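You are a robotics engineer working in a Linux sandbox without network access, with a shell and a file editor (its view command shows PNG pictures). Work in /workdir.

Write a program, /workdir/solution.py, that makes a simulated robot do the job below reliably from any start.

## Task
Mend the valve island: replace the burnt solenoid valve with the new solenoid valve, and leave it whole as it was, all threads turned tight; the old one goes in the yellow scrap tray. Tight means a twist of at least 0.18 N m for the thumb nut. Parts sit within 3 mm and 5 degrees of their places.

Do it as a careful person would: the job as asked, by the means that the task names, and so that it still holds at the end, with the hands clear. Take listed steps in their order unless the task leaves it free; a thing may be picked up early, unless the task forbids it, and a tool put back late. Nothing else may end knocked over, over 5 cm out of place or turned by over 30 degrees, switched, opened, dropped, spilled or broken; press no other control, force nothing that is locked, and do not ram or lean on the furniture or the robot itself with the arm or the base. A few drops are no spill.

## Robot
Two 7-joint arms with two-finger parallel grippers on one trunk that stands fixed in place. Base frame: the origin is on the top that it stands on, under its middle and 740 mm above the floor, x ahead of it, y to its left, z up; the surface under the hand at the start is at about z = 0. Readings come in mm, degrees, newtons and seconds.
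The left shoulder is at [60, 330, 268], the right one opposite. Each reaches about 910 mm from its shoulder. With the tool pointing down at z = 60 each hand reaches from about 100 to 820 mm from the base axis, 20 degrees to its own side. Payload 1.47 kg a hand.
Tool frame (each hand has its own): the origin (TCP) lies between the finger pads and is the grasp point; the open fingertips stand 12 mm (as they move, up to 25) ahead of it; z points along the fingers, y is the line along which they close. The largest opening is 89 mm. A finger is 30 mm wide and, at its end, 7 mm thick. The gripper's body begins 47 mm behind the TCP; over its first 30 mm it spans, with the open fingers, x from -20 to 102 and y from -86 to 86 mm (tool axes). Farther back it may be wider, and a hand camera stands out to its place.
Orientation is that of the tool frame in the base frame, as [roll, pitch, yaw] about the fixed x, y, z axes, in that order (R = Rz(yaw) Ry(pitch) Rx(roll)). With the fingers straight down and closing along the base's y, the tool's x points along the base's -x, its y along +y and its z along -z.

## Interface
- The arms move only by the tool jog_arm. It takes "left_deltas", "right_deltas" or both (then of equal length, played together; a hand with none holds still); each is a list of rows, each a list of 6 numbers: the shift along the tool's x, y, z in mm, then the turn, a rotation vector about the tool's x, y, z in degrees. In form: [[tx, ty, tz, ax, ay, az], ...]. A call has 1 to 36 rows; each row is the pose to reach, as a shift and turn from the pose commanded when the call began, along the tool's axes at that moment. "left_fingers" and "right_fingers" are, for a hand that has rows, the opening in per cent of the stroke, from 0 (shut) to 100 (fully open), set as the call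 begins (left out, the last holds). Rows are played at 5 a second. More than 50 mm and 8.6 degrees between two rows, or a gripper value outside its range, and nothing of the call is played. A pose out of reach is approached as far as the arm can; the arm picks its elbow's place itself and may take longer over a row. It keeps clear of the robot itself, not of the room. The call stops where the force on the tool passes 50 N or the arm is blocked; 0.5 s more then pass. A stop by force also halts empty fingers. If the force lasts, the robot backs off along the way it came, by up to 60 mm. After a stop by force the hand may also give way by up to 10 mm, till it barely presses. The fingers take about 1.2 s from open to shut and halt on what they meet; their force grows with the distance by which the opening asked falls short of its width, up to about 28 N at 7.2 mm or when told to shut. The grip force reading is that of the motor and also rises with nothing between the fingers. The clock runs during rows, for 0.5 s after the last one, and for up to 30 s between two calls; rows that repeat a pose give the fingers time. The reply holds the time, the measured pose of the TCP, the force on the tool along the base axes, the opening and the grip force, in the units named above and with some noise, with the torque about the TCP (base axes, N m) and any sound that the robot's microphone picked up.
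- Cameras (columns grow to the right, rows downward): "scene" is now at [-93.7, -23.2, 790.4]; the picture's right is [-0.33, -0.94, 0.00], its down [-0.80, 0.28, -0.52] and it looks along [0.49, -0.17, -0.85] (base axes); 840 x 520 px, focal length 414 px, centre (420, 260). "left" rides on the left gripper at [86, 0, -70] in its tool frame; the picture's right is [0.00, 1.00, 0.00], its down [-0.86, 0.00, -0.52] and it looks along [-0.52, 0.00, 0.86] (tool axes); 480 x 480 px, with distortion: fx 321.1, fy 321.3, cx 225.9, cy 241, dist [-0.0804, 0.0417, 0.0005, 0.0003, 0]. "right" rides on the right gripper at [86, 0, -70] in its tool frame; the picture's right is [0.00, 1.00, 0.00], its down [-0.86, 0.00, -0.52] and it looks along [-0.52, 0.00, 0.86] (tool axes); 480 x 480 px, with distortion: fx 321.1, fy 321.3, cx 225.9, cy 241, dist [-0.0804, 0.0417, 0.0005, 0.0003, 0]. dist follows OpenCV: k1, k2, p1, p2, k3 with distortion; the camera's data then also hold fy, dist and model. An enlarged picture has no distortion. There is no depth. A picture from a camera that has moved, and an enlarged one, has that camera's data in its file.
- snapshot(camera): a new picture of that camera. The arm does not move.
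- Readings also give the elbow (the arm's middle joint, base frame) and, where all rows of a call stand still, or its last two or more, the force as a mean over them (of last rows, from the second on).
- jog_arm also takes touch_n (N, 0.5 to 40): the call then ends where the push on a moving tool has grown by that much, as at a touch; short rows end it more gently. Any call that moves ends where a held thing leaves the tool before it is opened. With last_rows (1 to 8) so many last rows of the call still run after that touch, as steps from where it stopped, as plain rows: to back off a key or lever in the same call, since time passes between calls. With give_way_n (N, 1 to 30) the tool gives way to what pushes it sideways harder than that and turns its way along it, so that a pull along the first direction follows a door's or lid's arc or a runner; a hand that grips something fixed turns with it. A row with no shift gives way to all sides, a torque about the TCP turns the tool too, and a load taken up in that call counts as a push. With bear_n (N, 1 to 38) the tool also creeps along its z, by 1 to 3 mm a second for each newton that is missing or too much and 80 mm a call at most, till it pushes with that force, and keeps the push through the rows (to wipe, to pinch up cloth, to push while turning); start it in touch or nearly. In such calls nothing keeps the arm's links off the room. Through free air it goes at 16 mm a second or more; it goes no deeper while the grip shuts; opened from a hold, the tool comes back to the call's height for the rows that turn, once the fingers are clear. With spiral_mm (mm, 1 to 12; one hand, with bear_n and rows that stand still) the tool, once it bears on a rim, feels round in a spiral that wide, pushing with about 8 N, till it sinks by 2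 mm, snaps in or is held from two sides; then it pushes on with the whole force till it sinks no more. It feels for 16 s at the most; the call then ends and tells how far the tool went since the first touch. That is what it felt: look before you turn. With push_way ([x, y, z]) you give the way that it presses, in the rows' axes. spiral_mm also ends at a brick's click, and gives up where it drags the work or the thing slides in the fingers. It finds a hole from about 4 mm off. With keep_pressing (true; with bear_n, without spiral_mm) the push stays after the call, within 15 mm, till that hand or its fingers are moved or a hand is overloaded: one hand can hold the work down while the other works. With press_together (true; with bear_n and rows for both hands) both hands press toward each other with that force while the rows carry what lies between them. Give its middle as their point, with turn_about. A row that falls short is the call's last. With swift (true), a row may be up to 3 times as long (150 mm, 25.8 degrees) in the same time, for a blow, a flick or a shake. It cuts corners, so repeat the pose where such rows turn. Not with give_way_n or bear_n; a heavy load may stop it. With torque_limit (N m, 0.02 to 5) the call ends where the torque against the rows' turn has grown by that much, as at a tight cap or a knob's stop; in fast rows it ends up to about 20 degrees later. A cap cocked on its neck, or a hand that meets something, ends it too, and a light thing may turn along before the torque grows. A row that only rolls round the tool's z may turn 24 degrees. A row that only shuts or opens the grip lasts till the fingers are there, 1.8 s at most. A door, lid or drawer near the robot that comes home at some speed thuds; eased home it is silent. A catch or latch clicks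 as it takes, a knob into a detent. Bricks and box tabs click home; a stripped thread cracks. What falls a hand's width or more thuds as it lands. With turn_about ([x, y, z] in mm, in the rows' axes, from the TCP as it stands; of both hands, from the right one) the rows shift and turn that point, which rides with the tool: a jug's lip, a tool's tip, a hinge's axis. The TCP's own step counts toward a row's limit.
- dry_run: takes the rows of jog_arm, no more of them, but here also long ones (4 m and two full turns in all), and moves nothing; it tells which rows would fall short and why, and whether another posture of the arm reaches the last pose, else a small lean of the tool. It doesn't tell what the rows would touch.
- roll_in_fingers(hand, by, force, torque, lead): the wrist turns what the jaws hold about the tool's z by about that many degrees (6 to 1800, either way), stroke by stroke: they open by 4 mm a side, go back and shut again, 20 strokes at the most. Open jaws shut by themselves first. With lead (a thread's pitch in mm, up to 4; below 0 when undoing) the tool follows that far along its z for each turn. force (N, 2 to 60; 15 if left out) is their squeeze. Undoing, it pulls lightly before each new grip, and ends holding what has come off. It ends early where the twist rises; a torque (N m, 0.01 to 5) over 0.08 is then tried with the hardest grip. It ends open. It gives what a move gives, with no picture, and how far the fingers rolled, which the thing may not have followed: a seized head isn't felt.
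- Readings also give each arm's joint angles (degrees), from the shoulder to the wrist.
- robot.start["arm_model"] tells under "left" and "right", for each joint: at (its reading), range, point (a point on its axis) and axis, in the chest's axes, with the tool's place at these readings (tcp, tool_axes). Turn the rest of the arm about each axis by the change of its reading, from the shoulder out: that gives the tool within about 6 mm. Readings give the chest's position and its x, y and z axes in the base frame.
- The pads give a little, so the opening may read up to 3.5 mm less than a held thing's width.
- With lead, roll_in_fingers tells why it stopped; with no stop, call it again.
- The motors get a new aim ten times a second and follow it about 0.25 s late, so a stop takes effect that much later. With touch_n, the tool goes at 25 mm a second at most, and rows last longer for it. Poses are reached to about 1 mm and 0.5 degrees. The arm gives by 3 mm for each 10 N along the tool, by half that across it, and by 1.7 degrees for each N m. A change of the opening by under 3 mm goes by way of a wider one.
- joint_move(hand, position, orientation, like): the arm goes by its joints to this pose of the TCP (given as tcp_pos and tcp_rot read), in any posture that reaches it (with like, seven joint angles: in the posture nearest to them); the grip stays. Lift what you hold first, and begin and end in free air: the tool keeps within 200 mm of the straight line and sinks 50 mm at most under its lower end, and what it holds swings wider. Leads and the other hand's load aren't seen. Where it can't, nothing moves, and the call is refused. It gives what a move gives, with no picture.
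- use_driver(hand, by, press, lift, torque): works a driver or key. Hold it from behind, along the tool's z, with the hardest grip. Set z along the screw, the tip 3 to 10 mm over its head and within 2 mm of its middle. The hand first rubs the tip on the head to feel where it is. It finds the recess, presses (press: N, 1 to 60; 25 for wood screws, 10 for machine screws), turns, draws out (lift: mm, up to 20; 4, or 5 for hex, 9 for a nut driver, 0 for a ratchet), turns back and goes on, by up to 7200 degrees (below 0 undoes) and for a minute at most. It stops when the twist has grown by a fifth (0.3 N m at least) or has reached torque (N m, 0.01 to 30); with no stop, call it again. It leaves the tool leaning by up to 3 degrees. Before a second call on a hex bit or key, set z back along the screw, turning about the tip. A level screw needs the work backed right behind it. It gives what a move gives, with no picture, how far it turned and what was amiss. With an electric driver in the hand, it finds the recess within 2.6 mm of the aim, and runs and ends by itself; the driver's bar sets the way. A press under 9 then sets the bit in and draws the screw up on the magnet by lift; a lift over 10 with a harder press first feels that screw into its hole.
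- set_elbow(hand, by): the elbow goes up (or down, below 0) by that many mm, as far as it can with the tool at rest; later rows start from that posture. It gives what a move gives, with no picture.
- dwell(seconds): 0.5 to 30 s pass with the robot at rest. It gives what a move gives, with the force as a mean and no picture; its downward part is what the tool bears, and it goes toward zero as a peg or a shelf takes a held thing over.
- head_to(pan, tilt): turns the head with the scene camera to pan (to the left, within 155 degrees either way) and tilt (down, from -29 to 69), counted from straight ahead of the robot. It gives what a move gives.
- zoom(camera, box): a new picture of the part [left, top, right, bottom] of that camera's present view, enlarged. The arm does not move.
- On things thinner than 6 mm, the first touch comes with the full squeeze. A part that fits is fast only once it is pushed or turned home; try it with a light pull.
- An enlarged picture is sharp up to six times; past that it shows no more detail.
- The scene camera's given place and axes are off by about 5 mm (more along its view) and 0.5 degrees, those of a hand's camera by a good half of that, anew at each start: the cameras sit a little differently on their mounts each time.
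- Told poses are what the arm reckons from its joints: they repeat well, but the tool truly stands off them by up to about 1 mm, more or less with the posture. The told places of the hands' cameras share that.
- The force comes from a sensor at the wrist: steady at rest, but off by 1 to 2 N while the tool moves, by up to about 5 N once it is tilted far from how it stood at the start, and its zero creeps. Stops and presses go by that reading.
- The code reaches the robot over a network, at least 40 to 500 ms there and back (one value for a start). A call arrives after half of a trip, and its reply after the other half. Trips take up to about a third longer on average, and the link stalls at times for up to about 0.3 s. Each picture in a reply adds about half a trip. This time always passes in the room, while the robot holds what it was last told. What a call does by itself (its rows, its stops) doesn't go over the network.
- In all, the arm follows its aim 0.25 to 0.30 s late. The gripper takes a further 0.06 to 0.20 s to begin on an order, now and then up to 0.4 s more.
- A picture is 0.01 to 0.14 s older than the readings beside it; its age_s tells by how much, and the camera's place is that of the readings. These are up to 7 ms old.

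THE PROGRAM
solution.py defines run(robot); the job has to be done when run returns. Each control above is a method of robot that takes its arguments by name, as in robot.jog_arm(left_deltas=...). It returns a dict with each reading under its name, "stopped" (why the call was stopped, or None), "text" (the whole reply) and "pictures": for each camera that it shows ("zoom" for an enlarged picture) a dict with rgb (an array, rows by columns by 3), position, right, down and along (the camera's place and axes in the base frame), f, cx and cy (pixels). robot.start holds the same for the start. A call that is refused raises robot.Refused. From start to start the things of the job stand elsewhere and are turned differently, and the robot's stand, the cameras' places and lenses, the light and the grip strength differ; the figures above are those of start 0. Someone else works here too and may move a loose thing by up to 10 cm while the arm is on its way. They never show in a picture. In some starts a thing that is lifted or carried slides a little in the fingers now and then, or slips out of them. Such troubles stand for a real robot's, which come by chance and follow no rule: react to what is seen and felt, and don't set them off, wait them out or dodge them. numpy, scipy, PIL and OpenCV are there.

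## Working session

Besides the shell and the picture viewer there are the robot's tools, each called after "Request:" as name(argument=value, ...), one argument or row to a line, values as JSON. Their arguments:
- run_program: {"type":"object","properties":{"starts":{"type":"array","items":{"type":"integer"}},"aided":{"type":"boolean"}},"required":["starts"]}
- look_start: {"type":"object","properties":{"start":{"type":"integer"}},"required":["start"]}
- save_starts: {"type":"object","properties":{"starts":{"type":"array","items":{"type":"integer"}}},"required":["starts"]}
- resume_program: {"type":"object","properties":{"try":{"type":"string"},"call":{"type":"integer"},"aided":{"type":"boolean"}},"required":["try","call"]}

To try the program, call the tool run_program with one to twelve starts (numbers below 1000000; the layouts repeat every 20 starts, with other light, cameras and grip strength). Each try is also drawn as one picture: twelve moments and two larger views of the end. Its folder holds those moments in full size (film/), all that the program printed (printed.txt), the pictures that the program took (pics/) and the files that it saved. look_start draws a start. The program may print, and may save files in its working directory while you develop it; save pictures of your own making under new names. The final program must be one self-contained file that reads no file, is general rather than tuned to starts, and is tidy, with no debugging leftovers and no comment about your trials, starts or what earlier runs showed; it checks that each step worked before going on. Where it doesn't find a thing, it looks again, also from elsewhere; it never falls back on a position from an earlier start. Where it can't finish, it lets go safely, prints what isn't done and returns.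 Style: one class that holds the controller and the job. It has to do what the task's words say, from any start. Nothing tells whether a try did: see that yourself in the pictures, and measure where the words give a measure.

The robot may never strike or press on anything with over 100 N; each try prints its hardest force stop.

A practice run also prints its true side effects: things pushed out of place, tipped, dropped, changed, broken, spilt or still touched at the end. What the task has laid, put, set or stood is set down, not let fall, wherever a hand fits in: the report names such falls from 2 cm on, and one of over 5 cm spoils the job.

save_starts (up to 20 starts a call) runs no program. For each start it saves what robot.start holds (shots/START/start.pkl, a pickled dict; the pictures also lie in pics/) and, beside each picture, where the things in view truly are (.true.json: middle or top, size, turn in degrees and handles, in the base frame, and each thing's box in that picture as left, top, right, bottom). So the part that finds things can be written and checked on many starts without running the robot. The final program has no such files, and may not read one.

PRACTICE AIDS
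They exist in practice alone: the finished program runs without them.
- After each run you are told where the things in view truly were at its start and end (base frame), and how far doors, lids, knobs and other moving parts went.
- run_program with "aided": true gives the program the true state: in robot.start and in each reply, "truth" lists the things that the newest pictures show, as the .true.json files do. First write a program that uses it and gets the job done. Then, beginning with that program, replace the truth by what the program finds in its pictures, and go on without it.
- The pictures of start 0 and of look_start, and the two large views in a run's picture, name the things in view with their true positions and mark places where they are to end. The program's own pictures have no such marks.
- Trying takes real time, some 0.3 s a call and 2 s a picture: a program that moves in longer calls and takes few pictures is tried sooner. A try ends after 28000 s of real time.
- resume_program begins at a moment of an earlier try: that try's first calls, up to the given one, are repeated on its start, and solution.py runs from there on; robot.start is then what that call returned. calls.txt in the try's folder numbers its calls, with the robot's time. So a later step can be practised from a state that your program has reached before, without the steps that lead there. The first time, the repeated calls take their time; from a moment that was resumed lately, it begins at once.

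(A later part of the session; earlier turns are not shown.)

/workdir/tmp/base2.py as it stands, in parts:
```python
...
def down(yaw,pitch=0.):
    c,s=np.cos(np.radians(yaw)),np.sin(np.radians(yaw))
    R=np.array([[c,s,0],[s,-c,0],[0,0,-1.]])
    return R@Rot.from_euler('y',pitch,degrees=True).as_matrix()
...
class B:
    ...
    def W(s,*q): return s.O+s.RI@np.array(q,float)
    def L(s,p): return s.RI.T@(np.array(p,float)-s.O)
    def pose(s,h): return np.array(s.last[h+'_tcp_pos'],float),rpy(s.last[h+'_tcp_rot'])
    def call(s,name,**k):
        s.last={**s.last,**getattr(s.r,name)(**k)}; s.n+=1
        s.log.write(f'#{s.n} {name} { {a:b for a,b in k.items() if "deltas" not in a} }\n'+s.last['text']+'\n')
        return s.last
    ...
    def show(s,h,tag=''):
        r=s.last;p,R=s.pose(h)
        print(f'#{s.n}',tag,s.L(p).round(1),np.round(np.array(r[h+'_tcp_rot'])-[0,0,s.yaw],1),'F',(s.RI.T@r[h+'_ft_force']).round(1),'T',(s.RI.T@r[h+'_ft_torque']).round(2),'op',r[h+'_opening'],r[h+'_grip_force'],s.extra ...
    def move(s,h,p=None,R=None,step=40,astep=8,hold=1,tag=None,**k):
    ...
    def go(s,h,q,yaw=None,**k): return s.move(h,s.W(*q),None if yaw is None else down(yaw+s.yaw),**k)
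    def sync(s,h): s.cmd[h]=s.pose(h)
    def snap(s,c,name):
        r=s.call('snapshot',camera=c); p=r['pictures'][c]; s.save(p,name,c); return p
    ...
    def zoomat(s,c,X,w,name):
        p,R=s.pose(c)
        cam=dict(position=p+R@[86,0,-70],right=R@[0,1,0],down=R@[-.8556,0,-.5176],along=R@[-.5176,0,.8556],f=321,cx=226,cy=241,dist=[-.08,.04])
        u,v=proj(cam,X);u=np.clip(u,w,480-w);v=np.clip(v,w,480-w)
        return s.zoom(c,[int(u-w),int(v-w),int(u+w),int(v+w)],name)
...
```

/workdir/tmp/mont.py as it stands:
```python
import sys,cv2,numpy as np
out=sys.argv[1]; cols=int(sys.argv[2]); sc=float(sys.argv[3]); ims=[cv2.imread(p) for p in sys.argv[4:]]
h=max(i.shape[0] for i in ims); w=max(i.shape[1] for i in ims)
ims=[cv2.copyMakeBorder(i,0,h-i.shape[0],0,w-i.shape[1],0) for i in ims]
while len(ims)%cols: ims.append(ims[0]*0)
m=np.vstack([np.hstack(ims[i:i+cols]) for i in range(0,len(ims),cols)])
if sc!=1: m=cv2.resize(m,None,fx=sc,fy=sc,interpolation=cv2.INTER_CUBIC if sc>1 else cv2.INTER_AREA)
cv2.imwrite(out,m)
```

View /workdir/tmp/a.png

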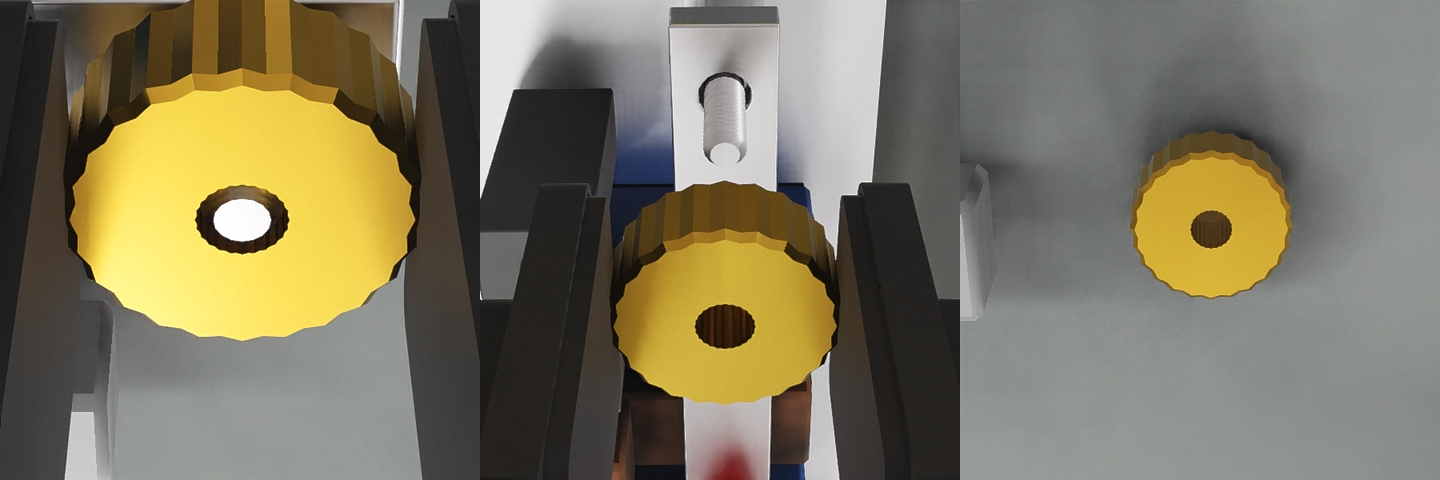

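```bash
cd /workdir
cat tmp/base2.py > solution.py; cat >> solution.py <<'E'
def run(robot):
    b=B(robot); h='right'
    def tr(n): print([ (b.L(t['centre']).round(1).tolist(),t['yaw'],t['tilt']) for t in b.last['truth'] if n in t['name']])
    def rows(*segs,**k):
        out=[];z=0;a=0
        for kind,v in segs:
            if kind=='z': z+=v; out.append([0,0,-z,0,0,-a])
            if kind=='h': out+= [[0,0,-z,0,0,-a]]*v
            if kind=='a':
                n=int(np.ceil(abs(v)/23.9))
                for i in range(n): a+=v/n; out.append([0,0,-z,0,0,-a])
        p0,R0=b.cmd[h]
        r=b.call('jog_arm',right_deltas=out,**k); b.cmd[h]=(p0+[0,0,z],Rot.from_euler('z',a,degrees=True).as_matrix()@R0)
    b.move(h,f=36,hold=0); b.go(h,(-112,0,100.5),240)
    z=97.3
    for k in range(11):
        t0=b.last['clock']
        rows(('h',1),('z',0.5),('a',-260),('z',z-100.5 if k==0 else -2.8),right_fingers=36)
        rows(('h',1),('z',0.5),('a',260),('z',2.5),('h',2),right_fingers=0);b.show(h,'turned')
        if b.last[h+'_ft_force'][2]>-2.5: break
    print(b.last['clock']-t0,b.last[h+'_joint angles'])
    b.go(h,(-112,0,130),tag='up')
    b.go(h,(-130,-90,130),150)
    b.go(h,(-130,-90,40))
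    b.go(h,(-130,-90,28),step=1,touch_n=2,tag='set')
    b.move(h,f=42,hold=0)
    b.go(h,(-130,-90,130),180)
    b.go(h,(0,0,130),180,f=27)
    b.snap(h,'bar_above')
    b.go(h,(0,0,92),touch_n=4,tag='down')
    b.move(h,f=0,hold=0,tag='grip')
    b.snap(h,'bar_grip')
    for z in (95,100,130): b.go(h,(0,0,z),hold=2,tag='pull')
    b.snap(h,'bar_up')
    b.go(h,(0,-135,130))
    b.go(h,(0,-135,42))
    b.go(h,(0,-135,28),step=1,touch_n=2,tag='set')
    b.move(h,f=35,hold=0)
    b.go(h,(0,-135,150))
    b.snap(h,'bar_down'); tr('bar')
    b.go(h,(32,12,150),90,f=30)
    b.snap(h,'v_above'); b.zoomat(h,b.W(32,12,60),70,'v_above_z')
E
```

```text
(no output)
```

Request:
resume_program(
  try="009_start0",
  call=81,
  aided=true,
)

```text
start 0: the program ran to its end; ended at 444 s after 42 calls; force stops 0; side effects: none; picture: runs/010_start0/film.png
truly, at the start (base frame, mm): clamp bar middle [310.0, -143.0, 69.0], turned -45.0 degrees; solenoid valve middle [273.0, -89.0, 50.0], turned -45.0 degrees; solenoid valve middle [296.0, -112.0, 50.0], turned -45.0 degrees; solenoid valve middle [318.0, -134.0, 50.0], turned -45.0 degrees; new solenoid valve middle [271.0, 51.0, 25.0], turned -10.0 degrees; solenoid valve middle [363.0, -180.0, 50.0], turned -45.0 degrees; thumb nut middle [231.0, -64.0, 72.0], turned -45.0 degrees; thumb nut middle [389.0, -222.0, 72.0], turned -45.0 degrees; contact bridge middle [330.0, -122.0, 78.0], turned -45.0 degrees; burnt solenoid valve middle [341.0, -157.0, 50.0], turned -45.0 degrees; yellow scrap tray top [537.0, -340.0, 4.0], turned -45.0 degrees; leaflet middle [485.0, 79.0, 133.0], turned -44.0 degrees; scrap tray middle [537.0, -340.0, 15.0], turned -45.0 degrees; valve holder middle [134.0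, 64.0, 8.0], turned -45.0 degrees
truly, at the end (base frame, mm): clamp bar middle [213.0, -237.0, 11.0], turned -45.0 degrees; solenoid valve middle [273.0, -89.0, 50.0], turned -45.0 degrees; solenoid valve middle [296.0, -112.0, 50.0], turned -45.0 degrees; solenoid valve middle [318.0, -134.0, 50.0], turned -45.0 degrees; new solenoid valve middle [271.0, 51.0, 25.0], turned -10.0 degrees; solenoid valve middle [363.0, -180.0, 50.0], turned -45.0 degrees; thumb nut middle [155.0, -115.0, 8.0], turned 55.0 degrees; thumb nut middle [338.0, -299.0, 8.0], turned 180.0 degrees; contact bridge middle [246.0, -205.0, 14.0], turned -46.0 degrees; burnt solenoid valve middle [341.0, -157.0, 50.0], turned -45.0 degrees; yellow scrap tray top [537.0, -340.0, 4.0], turned -45.0 degrees; valve holder middle [134.0, 64.0, 8.0], turned -45.0 degrees; leaflet middle [485.0, 79.0, 133.0], turned -44.0 degrees; scrap tray middle [537.0, -340.0, 15.0], turned -45.0 degrees
#4 turned [-112.2   -0.2   99.2] [ 179.8   -0.3 -119.8] F [-3.7  2.3 -7.7] T [ 0.04  0.01 -0.02] op 24.1 28.1 
#6 turned [-112.5   -0.4  100.4] [-180.    -0.2 -119.6] F [-4.5  1.6 -4.6] T [-0.01 -0.06  0.  ] op 25.2 27.7 
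#8 turned [-112.4   -0.6  101. ] [ 179.9   -0.2 -120. ] F [-4.2  1.3 -4.4] T [ 0.01  0.02 -0.02] op 26.1 27.6 
#10 turned [-112.7   -0.6  101.5] [ 179.9   -0.2 -119.8] F [-4.7  1.3 -5. ] T [-0.03 -0.04 -0.02] op 26.1 27.7 
#12 turned [-112.4   -0.1  102. ] [ 179.9   -0.3 -119.9] F [-4.2  1.2 -4.9] T [-0.    0.04 -0.01] op 24.1 27.6 
#14 turned [-112.4   -0.6  102.8] [ 179.7   -0.2 -120. ] F [-3.5  1.1 -4.8] T [ 0.02  0.08 -0.03] op 25.2 27.9 
#16 turned [-112.4   -0.2  103.7] [ 180.    -0.3 -119.8] F [-4.4  1.6 -4.4] T [ 0.04 -0.01 -0.01] op 25.5 28.0 
#18 turned [-112.3   -0.6  105.3] [ 179.8   -0.3 -119.9] F [-3.5 -0.1 -0.9] T [-0.    0.07  0.  ] op 26.1 27.7 
9.0 [57.2, -18.1, 0.0, 157.7, 0.6, 40.5, -138.3]
#19 up [-111.2   -0.8  131.1] [ 179.9   -0.2 -120.3] F [-0.3 -0.  -0.9] T [-0.01 -0.04  0.  ] op 26.1 28.3 
#22 set [-130.3  -89.6   33.8] [-179.9    0.   149.7] F [-0.2 -0.4 -0.6] T [ 0.05 -0.05  0.  ] op 26.1 28.5 stopped in row 10 (right hand): the force on the tool changed by as much as was asked; the commanded pose now lies on the row's line, as far along as the tool got
#27 down [ 0.5 -0.1 98.6] [179.7   0.  180.3] F [-0.8 -0.5  1. ] T [-0.01 -0.06  0.  ] op 23.5 0.1 stopped in row 2 (right hand): the force on the tool changed by as much as was asked; the commanded pose now lies on the row's line, as far along as the tool got
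#28 grip [ 0.6 -0.1 98.7] [179.8   0.  180.3] F [-0.3 -0.4  0.3] T [-0.06 -0.    0.04] op 11.9 28.0 
#30 pull [ 0.6  1.1 98.6] [179.7   0.  180.3] F [ 1.8 -2.3  8.1] T [-0.11 -0.23 -0.12] op 11.9 27.7 
#31 pull [ 0.  -0.7 98.9] [179.8  -0.1 180.3] F [ 0.  -0.1 -2. ] T [0.01 0.   0.  ] op 11.9 28.0 
#32 pull [  0.4   0.6 130.2] [179.8   0.  180.3] F [-0.6  0.1 -2.1] T [-0.01 -0.08  0.  ] op 11.9 27.6 
#36 set [  -0.1 -135.1   40.6] [179.7   0.1 180.2] F [-0.1 -0.1 -2.1] T [ 0.01 -0.02  0.  ] op 11.9 28.0 stopped in row 4 (right hand): the force on the tool changed by as much as was asked; the commanded pose now lies on the row's line, as far along as the tool got
[([-1.8, -134.8, 11.0], -45.0, 0)]
```

```bash
cd /workdir; tail -1 runs/010_start0/calls.txt; cd runs/010_start0; python3 ../../tmp/mont.py ../../tmp/a.png 3 1 bar_above.png bar_grip.png bar_up.png bar_down.png v_above.png v_above_z.png
```

```text
123 443.4 s zoom
```

View /workdir/tmp/a.png

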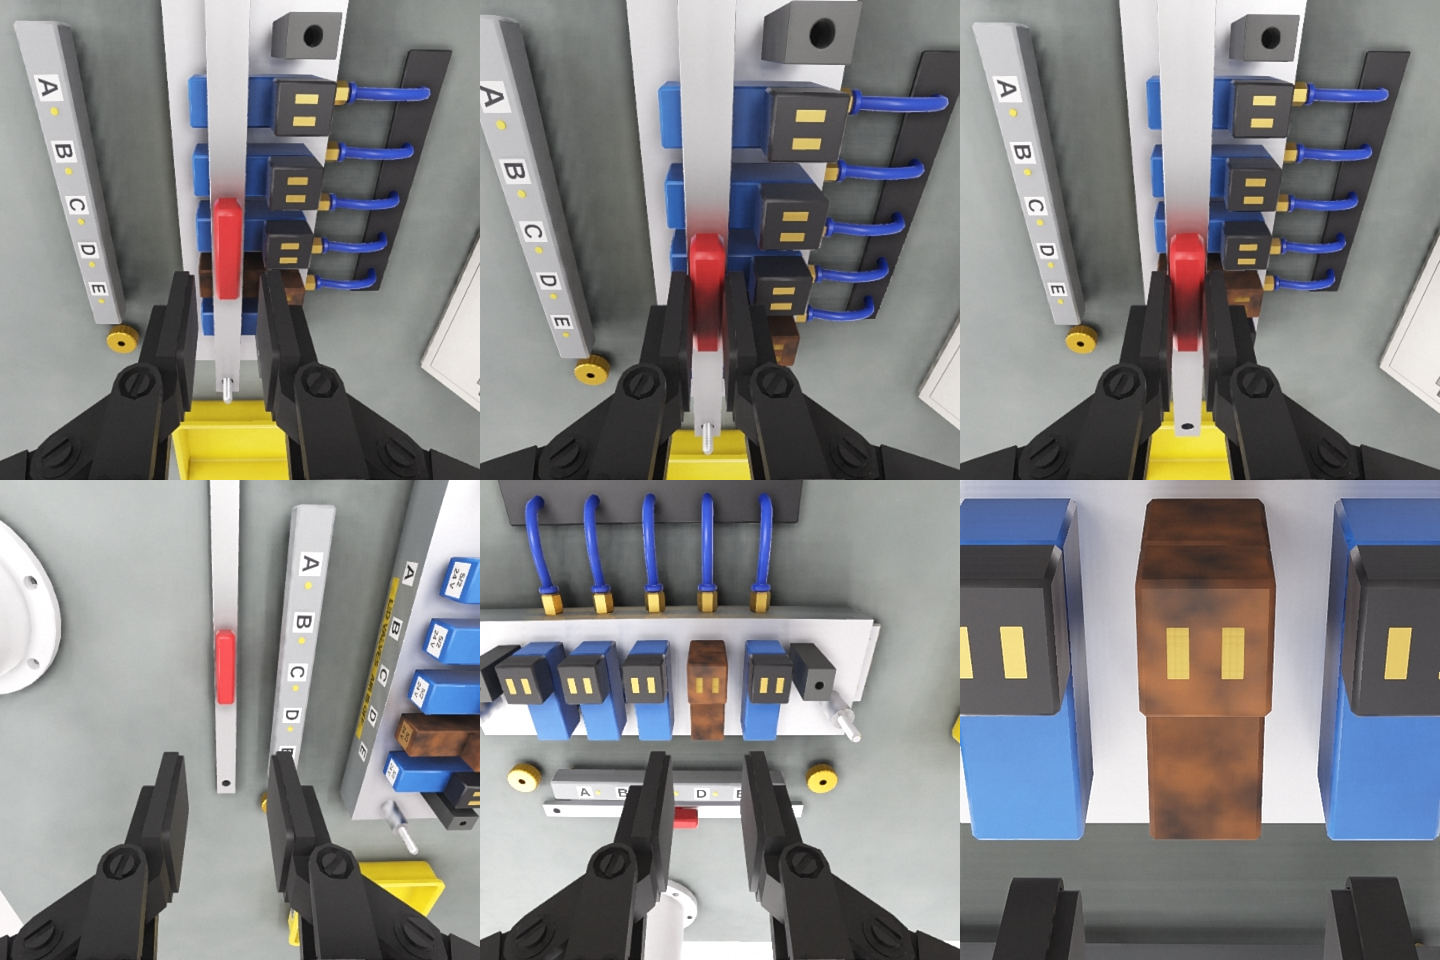

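```bash
cd /workdir
cat tmp/base2.py > solution.py; cat >> solution.py <<'E'
def run(robot):
    b=B(robot); h='right'
    def tr(n): print([ (b.L(t['centre']).round(1).tolist(),t['yaw'],t['tilt']) for t in b.last['truth'] if n in t['name']])
    b.go(h,(32,12,120),180,f=74)
    b.go(h,(32,12,64),touch_n=4,tag='down')
    b.move(h,f=0,hold=0,tag='grip')
    b.snap(h,'v_grip')
    for z in (66,68,70,72,74,77,80): b.go(h,(32,12,z),hold=2,tag='pull')
    b.go(h,(32,12,130))
    b.snap(h,'v_up')
    b.zoomat('left',b.W(32,12,100),40,'v_side')
    # put it back, with an offset
    for dx,dy in ((0,0),(1.5,0),(0,2.5)):
        b.go(h,(32+dx,12+dy,76))
        b.go(h,(32+dx,12+dy,62),touch_n=3,step=2,tag='touch')
        z=b.L(b.pose(h)[0])[2]
        for dz in (2,4,7,10): b.go(h,(32+dx,12+dy,z-dz),hold=2,tag='push')
        b.go(h,(32,12,85),step=5)
    b.go(h,(32,12,130))
    b.go(h,(300,22,130))
    b.go(h,(300,22,50))
    b.go(h,(300,22,35),step=1,touch_n=2,tag='set')
    b.move(h,f=75,hold=0)
    b.go(h,(300,22,150))
    b.snap(h,'tray');tr('burnt')
    b.go(h,(32,-40,170),90)
    b.zoomat(h,b.W(32,12,32),50,'ports')
    b.go(h,(32,40,160),270)
    b.zoomat(h,b.W(32,12,32),50,'ports2')
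E
```

```text
(no output)
```

Request:
resume_program(
  try="010_start0",
  call=121,
  aided=true,
)

```text
start 0: the program ran to its end; ended at 514 s after 46 calls; force stops 0; side effects: none; picture: runs/011_start0/film.png
truly, at the start (base frame, mm): clamp bar middle [310.0, -143.0, 69.0], turned -45.0 degrees; solenoid valve middle [273.0, -89.0, 50.0], turned -45.0 degrees; solenoid valve middle [296.0, -112.0, 50.0], turned -45.0 degrees; solenoid valve middle [318.0, -134.0, 50.0], turned -45.0 degrees; new solenoid valve middle [271.0, 51.0, 25.0], turned -10.0 degrees; solenoid valve middle [363.0, -180.0, 50.0], turned -45.0 degrees; thumb nut middle [231.0, -64.0, 72.0], turned -45.0 degrees; thumb nut middle [389.0, -222.0, 72.0], turned -45.0 degrees; contact bridge middle [330.0, -122.0, 78.0], turned -45.0 degrees; burnt solenoid valve middle [341.0, -157.0, 50.0], turned -45.0 degrees; yellow scrap tray top [537.0, -340.0, 4.0], turned -45.0 degrees; leaflet middle [485.0, 79.0, 133.0], turned -44.0 degrees; scrap tray middle [537.0, -340.0, 15.0], turned -45.0 degrees; valve holder middle [134.0, 64.0, 8.0], turned -45.0 degrees
truly, at the end (base frame, mm): clamp bar middle [213.0, -237.0, 11.0], turned -45.0 degrees; solenoid valve middle [273.0, -89.0, 50.0], turned -45.0 degrees; solenoid valve middle [296.0, -112.0, 50.0], turned -45.0 degrees; solenoid valve middle [318.0, -134.0, 50.0], turned -45.0 degrees; new solenoid valve middle [271.0, 51.0, 25.0], turned -10.0 degrees; solenoid valve middle [363.0, -180.0, 50.0], turned -45.0 degrees; thumb nut middle [155.0, -115.0, 8.0], turned 55.0 degrees; thumb nut middle [338.0, -299.0, 8.0], turned 180.0 degrees; contact bridge middle [246.0, -205.0, 14.0], turned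 -46.0 degrees; burnt solenoid valve middle [537.0, -340.0, 29.0], turned -45.0 degrees; yellow scrap tray top [537.0, -340.0, 4.0], turned -45.0 degrees; valve holder middle [134.0, 64.0, 8.0], turned -45.0 degrees; leaflet middle [485.0, 79.0, 133.0], turned -44.0 degrees; scrap tray middle [537.0, -340.0, 15.0], turned -45.0 degrees
4 -0.01] op 56.0 27.6 
#10 pull [32.1 12.2 76.7] [179.9   0.  180. ] F [-0.5 -0.1 -1.3] T [ 0.01 -0.07  0.  ] op 56.0 27.3 
#11 pull [32.1 11.9 80.3] [179.9   0.  179.9] F [-0.4 -0.  -1.4] T [ 0.   -0.06  0.01] op 56.0 27.0 
#16 touch [32.4 12.2 71.5] [179.8   0.  180. ] F [-0.6  1.7 -2.4] T [ 0.08 -0.07  0.  ] op 56.0 27.1 stopped in row 4 (right hand): the force on the tool changed by as much as was asked; the commanded pose now lies on the row's line, as far along as the tool got
#17 push [32.2 12.2 71.3] [179.8   0.2 180. ] F [2.1 1.1 1.5] T [ 0.   -0.13  0.01] op 56.0 27.6 
#18 push [32.2 12.2 70.4] [179.8   0.2 180. ] F [2.1 0.1 3.9] T [-0.01 -0.17  0.02] op 56.0 26.5 
#19 push [32.2 12.4 68.8] [179.7   0.2 180. ] F [1.2 0.6 7.9] T [-0.06 -0.13  0.  ] op 56.0 27.4 
#20 push [32.3 12.4 66.1] [179.7   0.1 180. ] F [1.3 0.6 6.9] T [-0.04 -0.16  0.02] op 56.0 26.8 
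#23 touch [33.9 11.3 73.5] [179.9   0.  180. ] F [-0.4 -0.4  0. ] T [ 0.01 -0.08 -0.01] op 56.0 26.8 stopped in row 4 (right hand): the force on the tool changed by as much as was asked; the commanded pose now lies on the row's line, as far along as the tool got
#24 push [32.5 12.5 71.9] [179.9   0.  180. ] F [-0.4 -0.4  0.8] T [-0.03 -0.07  0.02] op 56.0 27.7 
#25 push [32.7 12.7 71. ] [179.9   0.  180. ] F [-0.4 -1.2  3.3] T [ 0.02 -0.12  0.03] op 56.0 27.1 
#26 push [32.5 12.6 69.4] [179.8  -0.1 180. ] F [-0.8 -1.   6.1] T [-0.02 -0.04  0.01] op 56.0 27.8 
#27 push [32.3 12.9 68. ] [180.    0.1 180. ] F [ 0.3 -4.5 11. ] T [-0.15 -0.09  0.01] op 56.0 27.6 
#30 touch [31.5 14.7 73.4] [179.9   0.  180. ] F [-0.4 -0.2  0.1] T [-0.05 -0.09  0.01] op 56.0 26.7 stopped in row 4 (right hand): the force on the tool changed by as much as was asked; the commanded pose now lies on the row's line, as far along as the tool got
#31 push [31.5 14.7 73.3] [180.   0. 180.] F [-0.2 -2.1  5.2] T [-0.11 -0.06  0.01] op 56.0 27.3 
#32 push [31.5 14.8 73.3] [180.   0. 180.] F [-0.4 -3.9 10.5] T [-0.18 -0.1   0.  ] op 56.0 27.1 
#33 push [31.5 15.  73.3] [180.   0. 180.] F [-1.1 -5.2 17.9] T [-0.2  -0.07  0.  ] op 56.0 27.5 
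#34 push [31.5 15.3 73.3] [180.   0. 180.] F [-0.8 -8.1 25.8] T [-0.28 -0.04  0.  ] op 56.0 27.9 
#39 set [300.3  21.8  43.9] [179.9   0.  179.9] F [-0.5  0.1  0.1] T [-0.01 -0.06  0.  ] op 56.0 26.9 stopped in row 9 (right hand): the force on the tool changed by as much as was asked; the commanded pose now lies on the row's line, as far along as the tool got
[([300.2, 21.4, 29.0], -45.0, 0)]
```

```bash
cd /workdir; cd runs/011_start0; tail -1 calls.txt; head -12 printed.txt | cut -c1-150; python3 ../../tmp/mont.py ../../tmp/a.png 3 1 v_grip.png v_up.png v_side.png tray.png ports.png ports2.png
```

```text
167 513.7 s zoom
#2 down [32.5 11.6 64.2] [-179.9    0.   179.9] F [-0.3 -0.1 -0.4] T [ 0.02 -0.05  0.  ] op 65.5 0.2 
#3 grip [32.4 12.2 64.7] [179.7   0.  180. ] F [ 0.3  3.4 -0.3] T [ 0.03 -0.06  0.02] op 56.0 27.6 
#5 pull [32.4 12.2 64.7] [179.8   0.  180. ] F [-0.   1.7 -5.5] T [ 0.11 -0.05  0.  ] op 56.0 26.9 
#6 pull [32.4 12.2 66.1] [179.8   0.  180. ] F [-0.3  1.1 -8.5] T [ 0.02 -0.08  0.01] op 56.0 27.3 
#7 pull [32.4 12.2 67.4] [179.8   0.  180. ] F [-0.3  0.6 -9. ] T [ 0.06 -0.05  0.  ] op 56.0 26.9 
#8 pull [32.5 12.7 72.7] [179.8   0.  180. ] F [-0.6  0.6 -0.3] T [ 0.01 -0.06  0.  ] op 56.0 27.5 heard: pop
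#9 pull [32.1 12.3 73.8] [179.9   0.  180. ] F [-0.2 -0.2 -1.1] T [ 0.04 -0.04 -0.01] op 56.0 27.6 
#10 pull [32.1 12.2 76.7] [179.9   0.  180. ] F [-0.5 -0.1 -1.3] T [ 0.01 -0.07  0.  ] op 56.0 27.3 
#11 pull [32.1 11.9 80.3] [179.9   0.  179.9] F [-0.4 -0.  -1.4] T [ 0.   -0.06  0.01] op 56.0 27.0 
#16 touch [32.4 12.2 71.5] [179.8   0.  180. ] F [-0.6  1.7 -2.4] T [ 0.08 -0.07  0.  ] op 56.0 27.1 stopped in row 4 (right hand): the force on the t
#17 push [32.2 12.2 71.3] [179.8   0.2 180. ] F [2.1 1.1 1.5] T [ 0.   -0.13  0.01] op 56.0 27.6 
#18 push [32.2 12.2 70.4] [179.8   0.2 180. ] F [2.1 0.1 3.9] T [-0.01 -0.17  0.02] op 56.0 26.5 
```

View /workdir/tmp/a.png

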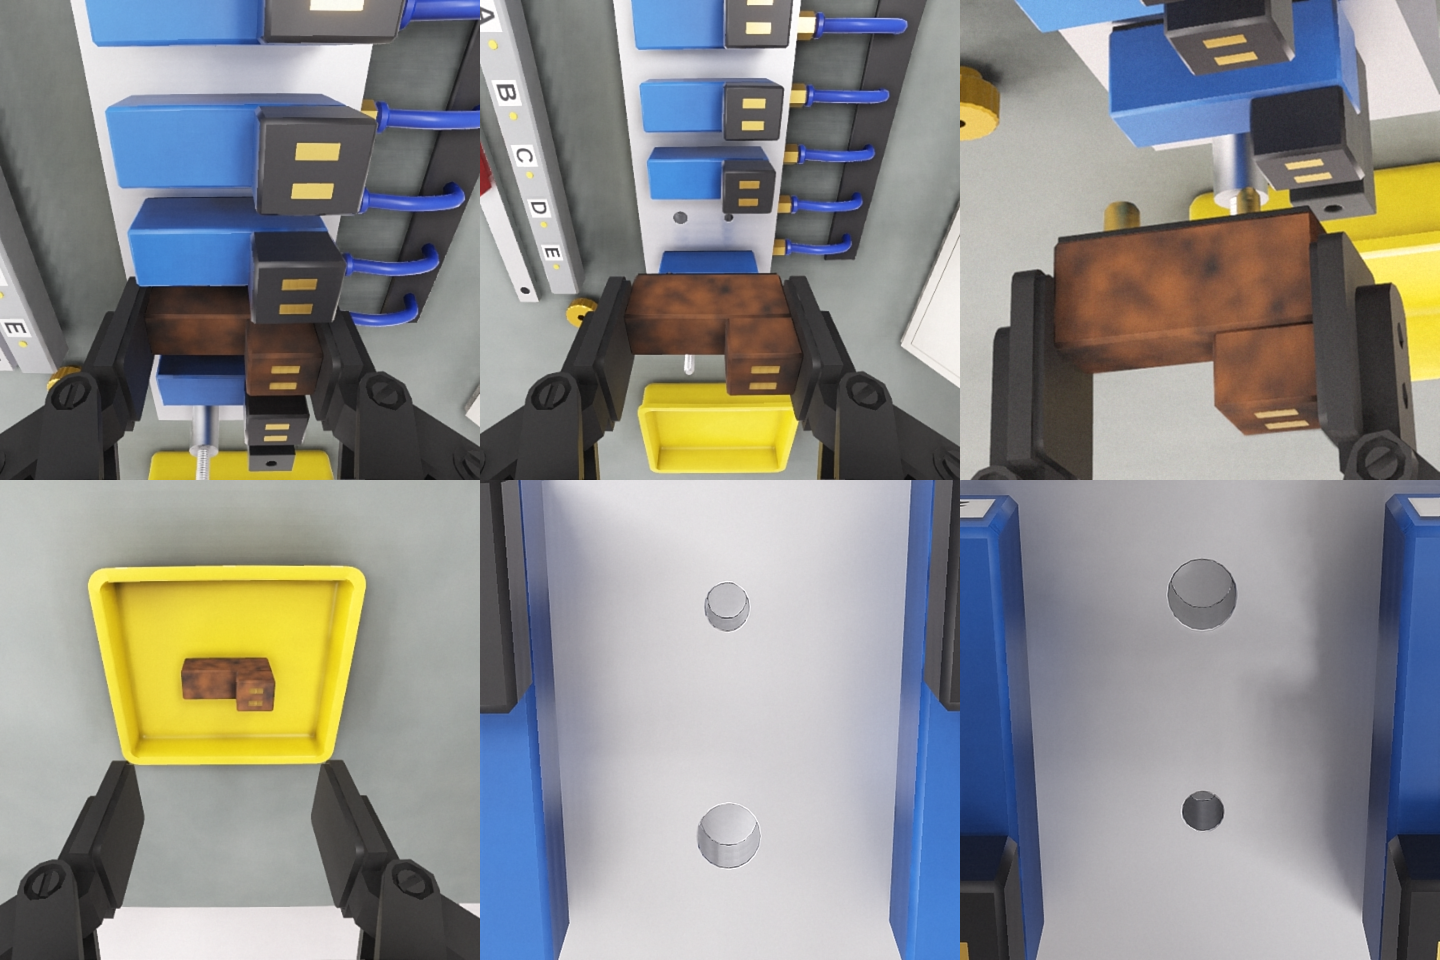

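```bash
cd /workdir
cat tmp/base2.py > solution.py; cat >> solution.py <<'E'
def run(robot):
    b=B(robot); h='right'
    def tr(n): print([ (b.L(t['centre']).round(1).tolist(),t['yaw'],t['tilt']) for t in b.last['truth'] if n in t['name']])
    def rows(*segs,**k):
        out=[];z=0;a=0
        for kind,v in segs:
            if kind=='z': z+=v; out.append([0,0,-z,0,0,-a])
            if kind=='h': out+= [[0,0,-z,0,0,-a]]*v
            if kind=='a':
                n=int(np.ceil(abs(v)/23.9))
                for i in range(n): a+=v/n; out.append([0,0,-z,0,0,-a])
        p0,R0=b.cmd[h]
        r=b.call('jog_arm',right_deltas=out,**k); b.cmd[h]=(p0+[0,0,z],Rot.from_euler('z',a,degrees=True).as_matrix()@R0)
        if r['stopped'] or 'bear_n' in k: b.sync(h)
    b.move('left',[150,300,380],down(200))
    N=b.L([271,51,0])
    b.go(h,(N[0],N[1],160),215,f=80)
    b.snap(h,'nv'); b.zoomat(h,b.W(N[0],N[1],40),60,'nv_z')
    b.go(h,(N[0],N[1],39.5),touch_n=4,tag='down')
    b.move(h,f=0,hold=0,tag='grip')
    b.go(h,(N[0],N[1],130))
    b.zoomat(h,b.W(N[0],N[1],125),110,'nv_hand')
    b.go(h,(32,12,130),180)
    b.go(h,(32,12,77),tag='pre')
    b.go(h,(32,12,57),touch_n=20,step=2,tag='push')
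    b.call('dwell',seconds=.5);b.show(h,'dw')
    b.move(h,f=74,hold=0)
    b.go(h,(32,12,130));b.snap(h,'x');tr('new')
    b.go(h,(-1.8,-134.8,130),180,f=30)
    b.go(h,(-1.8,-134.8,34.5),touch_n=4)
    b.move(h,f=0,hold=0,tag='grip')
    b.go(h,(0,-135,130))
    b.go(h,(0,0,130))
    b.go(h,(0,0,116),tag='pre')
    b.go(h,(0,0,88),touch_n=5,step=2,tag='bar')
    b.move(h,f=21,hold=0)
    b.go(h,(0,0,130));b.snap(h,'x');tr('bar')
    b.go(h,(130.5,-90.3,130),180,f=45)
    b.go(h,(130.5,-90.3,32.5),touch_n=4)
    b.move(h,f=0,hold=0,tag='grip')
    b.go(h,(130.5,-90.3,130))
    b.go(h,(112,0,130),220)
    b.go(h,(112,0,114),tag='pre')
    b.go(h,(112,0,98),touch_n=4,step=2,tag='nut')
    b.snap(h,'x');tr('nut')
    rows(('z',-1.5),('h',1),('a',-260),('h',2));b.show(h,'t1')
    rows(('z',3),('h',2));b.show(h,'test')
    rows(('z',-2))
    for k in range(12):
        rows(('h',1),('z',2),('a',260),('z',-2),right_fingers=36)
        rows(('h',1),('z',-.7),('a',-260),right_fingers=0,torque_limit=0.12);b.show(h,'turned')
        if b.last['stopped']:break
    b.snap(h,'x');tr('nut')
    for k in range(8):
        rows(('a',-3),('h',2));b.show(h,'tight')
        if abs(b.last[h+'_ft_torque'][2])>.35:break
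E
```

```text
(no output)
```

Request:
resume_program(
  try="011_start0",
  call=166,
  aided=true,
)

```text
start 0: the program ran to its end; ended at 659 s after 61 calls; force stops 0; side effects: vi nut1 is still touched; picture: runs/012_start0/film.png
truly, at the start (base frame, mm): clamp bar middle [310.0, -143.0, 69.0], turned -45.0 degrees; solenoid valve middle [273.0, -89.0, 50.0], turned -45.0 degrees; solenoid valve middle [296.0, -112.0, 50.0], turned -45.0 degrees; solenoid valve middle [318.0, -134.0, 50.0], turned -45.0 degrees; new solenoid valve middle [271.0, 51.0, 25.0], turned -10.0 degrees; solenoid valve middle [363.0, -180.0, 50.0], turned -45.0 degrees; thumb nut middle [231.0, -64.0, 72.0], turned -45.0 degrees; thumb nut middle [389.0, -222.0, 72.0], turned -45.0 degrees; contact bridge middle [330.0, -122.0, 78.0], turned -45.0 degrees; burnt solenoid valve middle [341.0, -157.0, 50.0], turned -45.0 degrees; yellow scrap tray top [537.0, -340.0, 4.0], turned -45.0 degrees; leaflet middle [485.0, 79.0, 133.0], turned -44.0 degrees; scrap tray middle [537.0, -340.0, 15.0], turned -45.0 degrees; valve holder middle [134.0, 64.0, 8.0], turned -45.0 degrees
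truly, at the end (base frame, mm): clamp bar middle [310.0, -144.0, 69.0], turned -45.0 degrees; solenoid valve middle [273.0, -89.0, 50.0], turned -45.0 degrees; solenoid valve middle [296.0, -112.0, 50.0], turned -45.0 degrees; solenoid valve middle [318.0, -134.0, 50.0], turned -45.0 degrees; new solenoid valve middle [341.0, -157.0, 50.0], turned -45.0 degrees; solenoid valve middle [363.0, -180.0, 50.0], turned -45.0 degrees; thumb nut middle [155.0, -115.0, 8.0], turned 55.0 degrees; thumb nut middle [389.0, -222.0, 72.0], turned -152.0 degrees; contact bridge middle [246.0, -205.0, 14.0], turned -46.0 degrees; burnt solenoid valve middle [537.0, -340.0, 29.0], turned -45.0 degrees; scrap tray middle [537.0, -340.0, 15.0], turned -45.0 degrees; leaflet middle [485.0, 79.0, 133.0], turned -44.0 degrees; valve holder middle [134.0, 64.0, 8.0], turned -45.0 degrees
.6  0.1 -0.8] T [-0.03 -0.1   0.  ] op 26.1 27.9 
#32 nut [111.7  -0.1 102.7] [-180.    -0.2  219.7] F [-0.8  0.1 -0.1] T [-0.02 -0.09  0.01] op 26.1 28.2 stopped in row 7 (right hand): the force on the tool changed by as much as was asked; the commanded pose now lies on the row's line, as far along as the tool got
[([-129.0, -89.6, 8.0], 55.0, 0), ([112.1, 0.2, 78.0], -141.0, 0)]
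#34 t1 [112.8  -0.2 101.3] [180.    0.1 -40. ] F [-0.1 -0.6 -0.1] T [ 0.02 -0.09  0.  ] op 26.1 27.6 
#35 test [112.7  -0.3 101.3] [180.    0.1 -40. ] F [ 1.   3.8 -8.9] T [ 0.06 -0.13 -0.02] op 26.1 28.1 
#38 turned [112.1   0.1 101.3] [-180.     0.2  -40. ] F [-1.  -0.4 -0.1] T [ 0.11 -0.15  0.01] op 25.2 27.8 
#40 turned [111.9  -0.  101. ] [-179.8    0.3  -40.1] F [-1.7  2.5 -0.2] T [ 0.16 -0.07 -0.01] op 24.1 28.0 
#42 turned [112.    0.3 100.1] [-179.9    0.   -40.1] F [-0.9 -0.2  0.3] T [-0.08 -0.11  0.  ] op 25.2 28.0 
#44 turned [112.1  -0.   98.8] [-179.9    0.   -39.9] F [-0.4  1.8 -0.7] T [ 0.08 -0.13 -0.03] op 26.1 27.8 
#46 turned [111.9   0.4  98.5] [-179.7    0.2  -40.4] F [-1.8  3.2 -0.4] T [ 0.1  -0.04  0.03] op 25.5 28.2 
#48 turned [112.3   0.1  97.6] [-179.9    0.   -40.2] F [-0.   2.  -0.7] T [ 0.08 -0.02 -0.03] op 24.1 28.1 
#50 turned [112.2  -0.1  96.8] [179.9   0.  -40.2] F [ 0.1  1.8 -0.6] T [ 0.   -0.1  -0.01] op 25.2 28.1 
#52 turned [112.6   0.1  97.3] [-179.9   -0.1  119.8] F [ 0.1 -0.4  0. ] T [-0.14  0.06 -0.09] op 25.5 27.6 stopped in row 8 (right hand): the torque grew by the amount asked; the commanded pose is now the measured one
[([-129.0, -89.6, 8.0], 55.0, 0), ([112.1, 0.2, 72.0], -144.0, 0)]
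#54 tight [112.5   0.2  97.3] [-179.9    0.1  117.1] F [ 0.8 -3.5  0.5] T [-0.12 -0.09  0.04] op 25.5 28.6 
#55 tight [112.4   0.5  97.3] [-179.9   -0.3  114. ] F [ 0.9 -1.9  0.2] T [-0.12 -0.12  0.04] op 25.5 27.8 
#56 tight [112.4   0.9  97.2] [-179.9   -0.4  111.2] F [-0.6  1.9 -0.4] T [-0.03 -0.03  0.04] op 25.5 28.1 
#57 tight [112.4   0.7  97.2] [-179.8   -0.4  108.1] F [-0.7 -0.  -0.4] T [-0.06 -0.11  0.03] op 25.2 28.4 
#58 tight [112.4   0.8  97.2] [-179.8   -0.4  105.1] F [-0.3 -0.1  0.1] T [ 0.01 -0.12  0.  ] op 24.9 27.7 
#59 tight [112.4   0.8  97.2] [-179.8   -0.4  101.7] F [-0.8 -0.4  0. ] T [-0.03 -0.08 -0.04] op 24.4 27.7 
#60 tight [112.4   1.1  97.2] [-179.8   -0.4   99.1] F [-0.1  0.9 -0.4] T [-0.06 -0.04  0.07] op 24.1 27.8 
#61 tight [112.4   1.1  97.2] [-179.8   -0.4   96. ] F [-0.6 -0.  -0.2] T [-0.01 -0.06  0.08] op 24.1 27.9
```

```bash
cd /workdir; cd runs/012_start0; tail -1 calls.txt; head -16 printed.txt | cut -c1-170
```

```text
227 659.1 s jog_arm
#5 down [-163.4  109.7   38.9] [179.9   0.1 214.7] F [-0.6 -0.2 -0.5] T [ 0.03 -0.08  0.  ] op 71.3 0.1 
#6 grip [-163.7  110.    39. ] [-179.7    0.1  214.7] F [-0.6 -0.4 -0.2] T [-0.01 -0.1   0.  ] op 56.0 27.1 
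#10 pre [32.1 11.3 76.5] [180.   0. 180.] F [-0.6 -0.2 -1.1] T [ 0.01 -0.08  0.  ] op 56.0 27.8 
#11 push [32.7 12.9 63.6] [-179.7    0.2  180.3] F [ 0.7 -2.8 18. ] T [-0.38 -0.11  0.15] op 56.0 27.1 heard: snap
#12 dw [32.7 12.9 63.6] [-179.7    0.2  180.3] F [ 0.6 -3.  18. ] T [-0.37 -0.13  0.15] op 56.0 27.5 
[([32.2, 12.2, 50.0], -45.0, 0)]
#18 grip [  -2.3 -135.3   34.3] [-179.8    0.3  179.8] F [-0.8  0.1 -0.3] T [-0.04 -0.17  0.01] op 11.9 28.2 
#21 pre [ -0.1  -0.5 115.4] [-179.9    0.2  179.9] F [-0.6  0.1 -2.2] T [-0.02 -0.09  0.  ] op 11.9 28.2 
#22 bar [ 0.1 -0.4 93. ] [-179.9    0.2  179.9] F [-0.3  0.6 -2.1] T [-0.03 -0.06  0.04] op 11.9 28.3 stopped in row 14 (right hand): the force on the tool changed by as 
[([1.1, -0.5, 69.0], -45.0, 0)]
#28 grip [130.5 -90.5  32.5] [180.   0. 180.] F [-0.6  0.1  0.1] T [-0.03 -0.06  0.  ] op 26.1 28.3 
#31 pre [112.2  -0.4 113.4] [-180.    -0.2  219.7] F [-0.6  0.1 -0.8] T [-0.03 -0.1   0.  ] op 26.1 27.9 
#32 nut [111.7  -0.1 102.7] [-180.    -0.2  219.7] F [-0.8  0.1 -0.1] T [-0.02 -0.09  0.01] op 26.1 28.2 stopped in row 7 (right hand): the force on the tool changed by a
[([-129.0, -89.6, 8.0], 55.0, 0), ([112.1, 0.2, 78.0], -141.0, 0)]
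#34 t1 [112.8  -0.2 101.3] [180.    0.1 -40. ] F [-0.1 -0.6 -0.1] T [ 0.02 -0.09  0.  ] op 26.1 27.6 
#35 test [112.7  -0.3 101.3] [180.    0.1 -40. ] F [ 1.   3.8 -8.9] T [ 0.06 -0.13 -0.02] op 26.1 28.1 
```

```bash
cd /workdir
cat tmp/base2.py > solution.py; cat >> solution.py <<'E'
def run(robot):
    b=B(robot); h='right'
    def tr(n): print([ (b.L(t['centre']).round(1).tolist(),t['yaw'],t['tilt']) for t in b.last['truth'] if n in t['name'] and t['centre'][2]>50])
    def rows(*segs,**k):
        out=[];z=0;a=0
        for kind,v in segs:
            if kind=='z': z+=v; out.append([0,0,-z,0,0,-a])
            if kind=='h': out+= [[0,0,-z,0,0,-a]]*v
            if kind=='a':
                n=int(np.ceil(abs(v)/23.9))
                for i in range(n): a+=v/n; out.append([0,0,-z,0,0,-a])
        p0,R0=b.cmd[h]
        r=b.call('jog_arm',right_deltas=out,**k); b.cmd[h]=(p0+[0,0,z],Rot.from_euler('z',a,degrees=True).as_matrix()@R0)
        if r['stopped'] or 'bear_n' in k: b.sync(h)
    for k in range(14):
        rows(('a',-3),('h',2));b.show(h,'tight')
        if k%2: b.snap(h,'x');tr('nut')
        if abs(b.last[h+'_ft_torque'][2])>.6 or 'crack' in b.last['text']:break
    b.call('dwell',seconds=2);b.show(h,'dw')
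E
```

```text
(no output)
```

Request:
resume_program(
  try="012_start0",
  call=227,
  aided=true,
)

```text
start 0: the program ran to its end; ended at 684 s after 22 calls; force stops 0; side effects: vi nut1 is still touched; picture: runs/013_start0/film.png
truly, at the start (base frame, mm): clamp bar middle [310.0, -143.0, 69.0], turned -45.0 degrees; solenoid valve middle [273.0, -89.0, 50.0], turned -45.0 degrees; solenoid valve middle [296.0, -112.0, 50.0], turned -45.0 degrees; solenoid valve middle [318.0, -134.0, 50.0], turned -45.0 degrees; new solenoid valve middle [271.0, 51.0, 25.0], turned -10.0 degrees; solenoid valve middle [363.0, -180.0, 50.0], turned -45.0 degrees; thumb nut middle [231.0, -64.0, 72.0], turned -45.0 degrees; thumb nut middle [389.0, -222.0, 72.0], turned -45.0 degrees; contact bridge middle [330.0, -122.0, 78.0], turned -45.0 degrees; burnt solenoid valve middle [341.0, -157.0, 50.0], turned -45.0 degrees; yellow scrap tray top [537.0, -340.0, 4.0], turned -45.0 degrees; leaflet middle [485.0, 79.0, 133.0], turned -44.0 degrees; scrap tray middle [537.0, -340.0, 15.0], turned -45.0 degrees; valve holder middle [134.0, 64.0, 8.0], turned -45.0 degrees
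truly, at the end (base frame, mm): clamp bar middle [310.0, -144.0, 69.0], turned -45.0 degrees; solenoid valve middle [273.0, -89.0, 50.0], turned -45.0 degrees; solenoid valve middle [296.0, -112.0, 50.0], turned -45.0 degrees; solenoid valve middle [318.0, -134.0, 50.0], turned -45.0 degrees; new solenoid valve middle [341.0, -157.0, 50.0], turned -45.0 degrees; solenoid valve middle [363.0, -180.0, 50.0], turned -45.0 degrees; thumb nut middle [155.0, -115.0, 8.0], turned 55.0 degrees; thumb nut middle [389.0, -222.0, 72.0], turned -174.0 degrees; contact bridge middle [246.0, -205.0, 14.0], turned -46.0 degrees; burnt solenoid valve middle [537.0, -340.0, 29.0], turned -45.0 degrees; scrap tray middle [537.0, -340.0, 15.0], turned -45.0 degrees; leaflet middle [485.0, 79.0, 133.0], turned -44.0 degrees; valve holder middle [134.0, 64.0, 8.0], turned -45.0 degrees
#1 tight [112.4   1.1  97.2] [-179.8   -0.4   93.3] F [-0.   0.3 -0.2] T [-0.02 -0.01  0.11] op 24.1 27.7 
#2 tight [112.4   1.1  97.2] [-179.8   -0.4   90.3] F [-0.3  0.1 -0.1] T [-0.01 -0.13  0.21] op 24.1 27.7 
[([112.1, 0.2, 72.0], -158.0, 0)]
#4 tight [112.4   1.3  97.1] [-179.9   -0.2   87.1] F [-0.4  1.  -0.5] T [-0.13 -0.11  0.13] op 24.1 27.5 
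#5 tight [112.4   1.3  97.1] [-180.    -0.3   84.3] F [-0.3  0.3 -0.6] T [ 0.02 -0.08  0.14] op 24.1 27.8 
[([112.1, 0.2, 72.0], -163.0, 0)]
#7 tight [112.5   1.3  97.1] [180.   -0.3  81.4] F [-0.4  0.1  0.2] T [-0.07 -0.13  0.32] op 24.1 27.9 
#8 tight [112.6   1.3  97.1] [-179.9   -0.4   78.5] F [-0.4  0.7 -0.2] T [-0.1  -0.16  0.31] op 24.4 28.0 
[([112.1, 0.2, 72.0], -167.0, 0)]
#10 tight [112.5   1.2  97.1] [180.   -0.5  75.7] F [ 1.6  1.6 -0.3] T [-0.08 -0.24  0.4 ] op 24.4 27.8 
#11 tight [112.6   1.2  97.1] [-179.9   -0.4   72.5] F [ 0.2  0.8 -0.1] T [-0.08 -0.18  0.43] op 24.4 28.1 
[([112.1, 0.2, 72.0], -172.0, 0)]
#13 tight [112.6   1.1  97. ] [-179.8   -0.1   69.5] F [0.5 0.5 0. ] T [-0.08 -0.21  0.34] op 24.9 27.8 
#14 tight [112.6   0.7  97.1] [-179.8   -0.1   66.3] F [-0.4 -0.7 -0.2] T [0.08 0.04 0.16] op 25.2 27.8 
[([112.1, 0.2, 72.0], -173.0, 0)]
#16 tight [112.6   0.9  97.2] [-179.7   -0.1   63.3] F [ 0.1  0.2 -0.3] T [ 0.   -0.08  0.25] op 25.5 27.8 
#17 tight [112.6   0.7  97.2] [-179.8   -0.2   60.5] F [-0.3  0.1  0. ] T [0.06 0.06 0.17] op 25.5 28.4 
[([112.1, 0.2, 72.0], -173.0, 0)]
#19 tight [112.7   0.8  97.3] [-179.7   -0.2   57.5] F [ 0.4  0.4 -0.4] T [ 0.11 -0.01  0.14] op 25.5 28.0 
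#20 tight [112.6   0.8  97.4] [-179.7   -0.2   54.5] F [ 0.1  0.6 -0.5] T [0.01 0.   0.14] op 26.1 27.7 
[([112.1, 0.2, 72.0], -174.0, 0)]
#22 dw [112.6   0.8  97.5] [-179.7   -0.2   54.3] F [-1.1  0.6 -0.3] T [-0.14 -0.25  0.15] op 26.1 28.3
```

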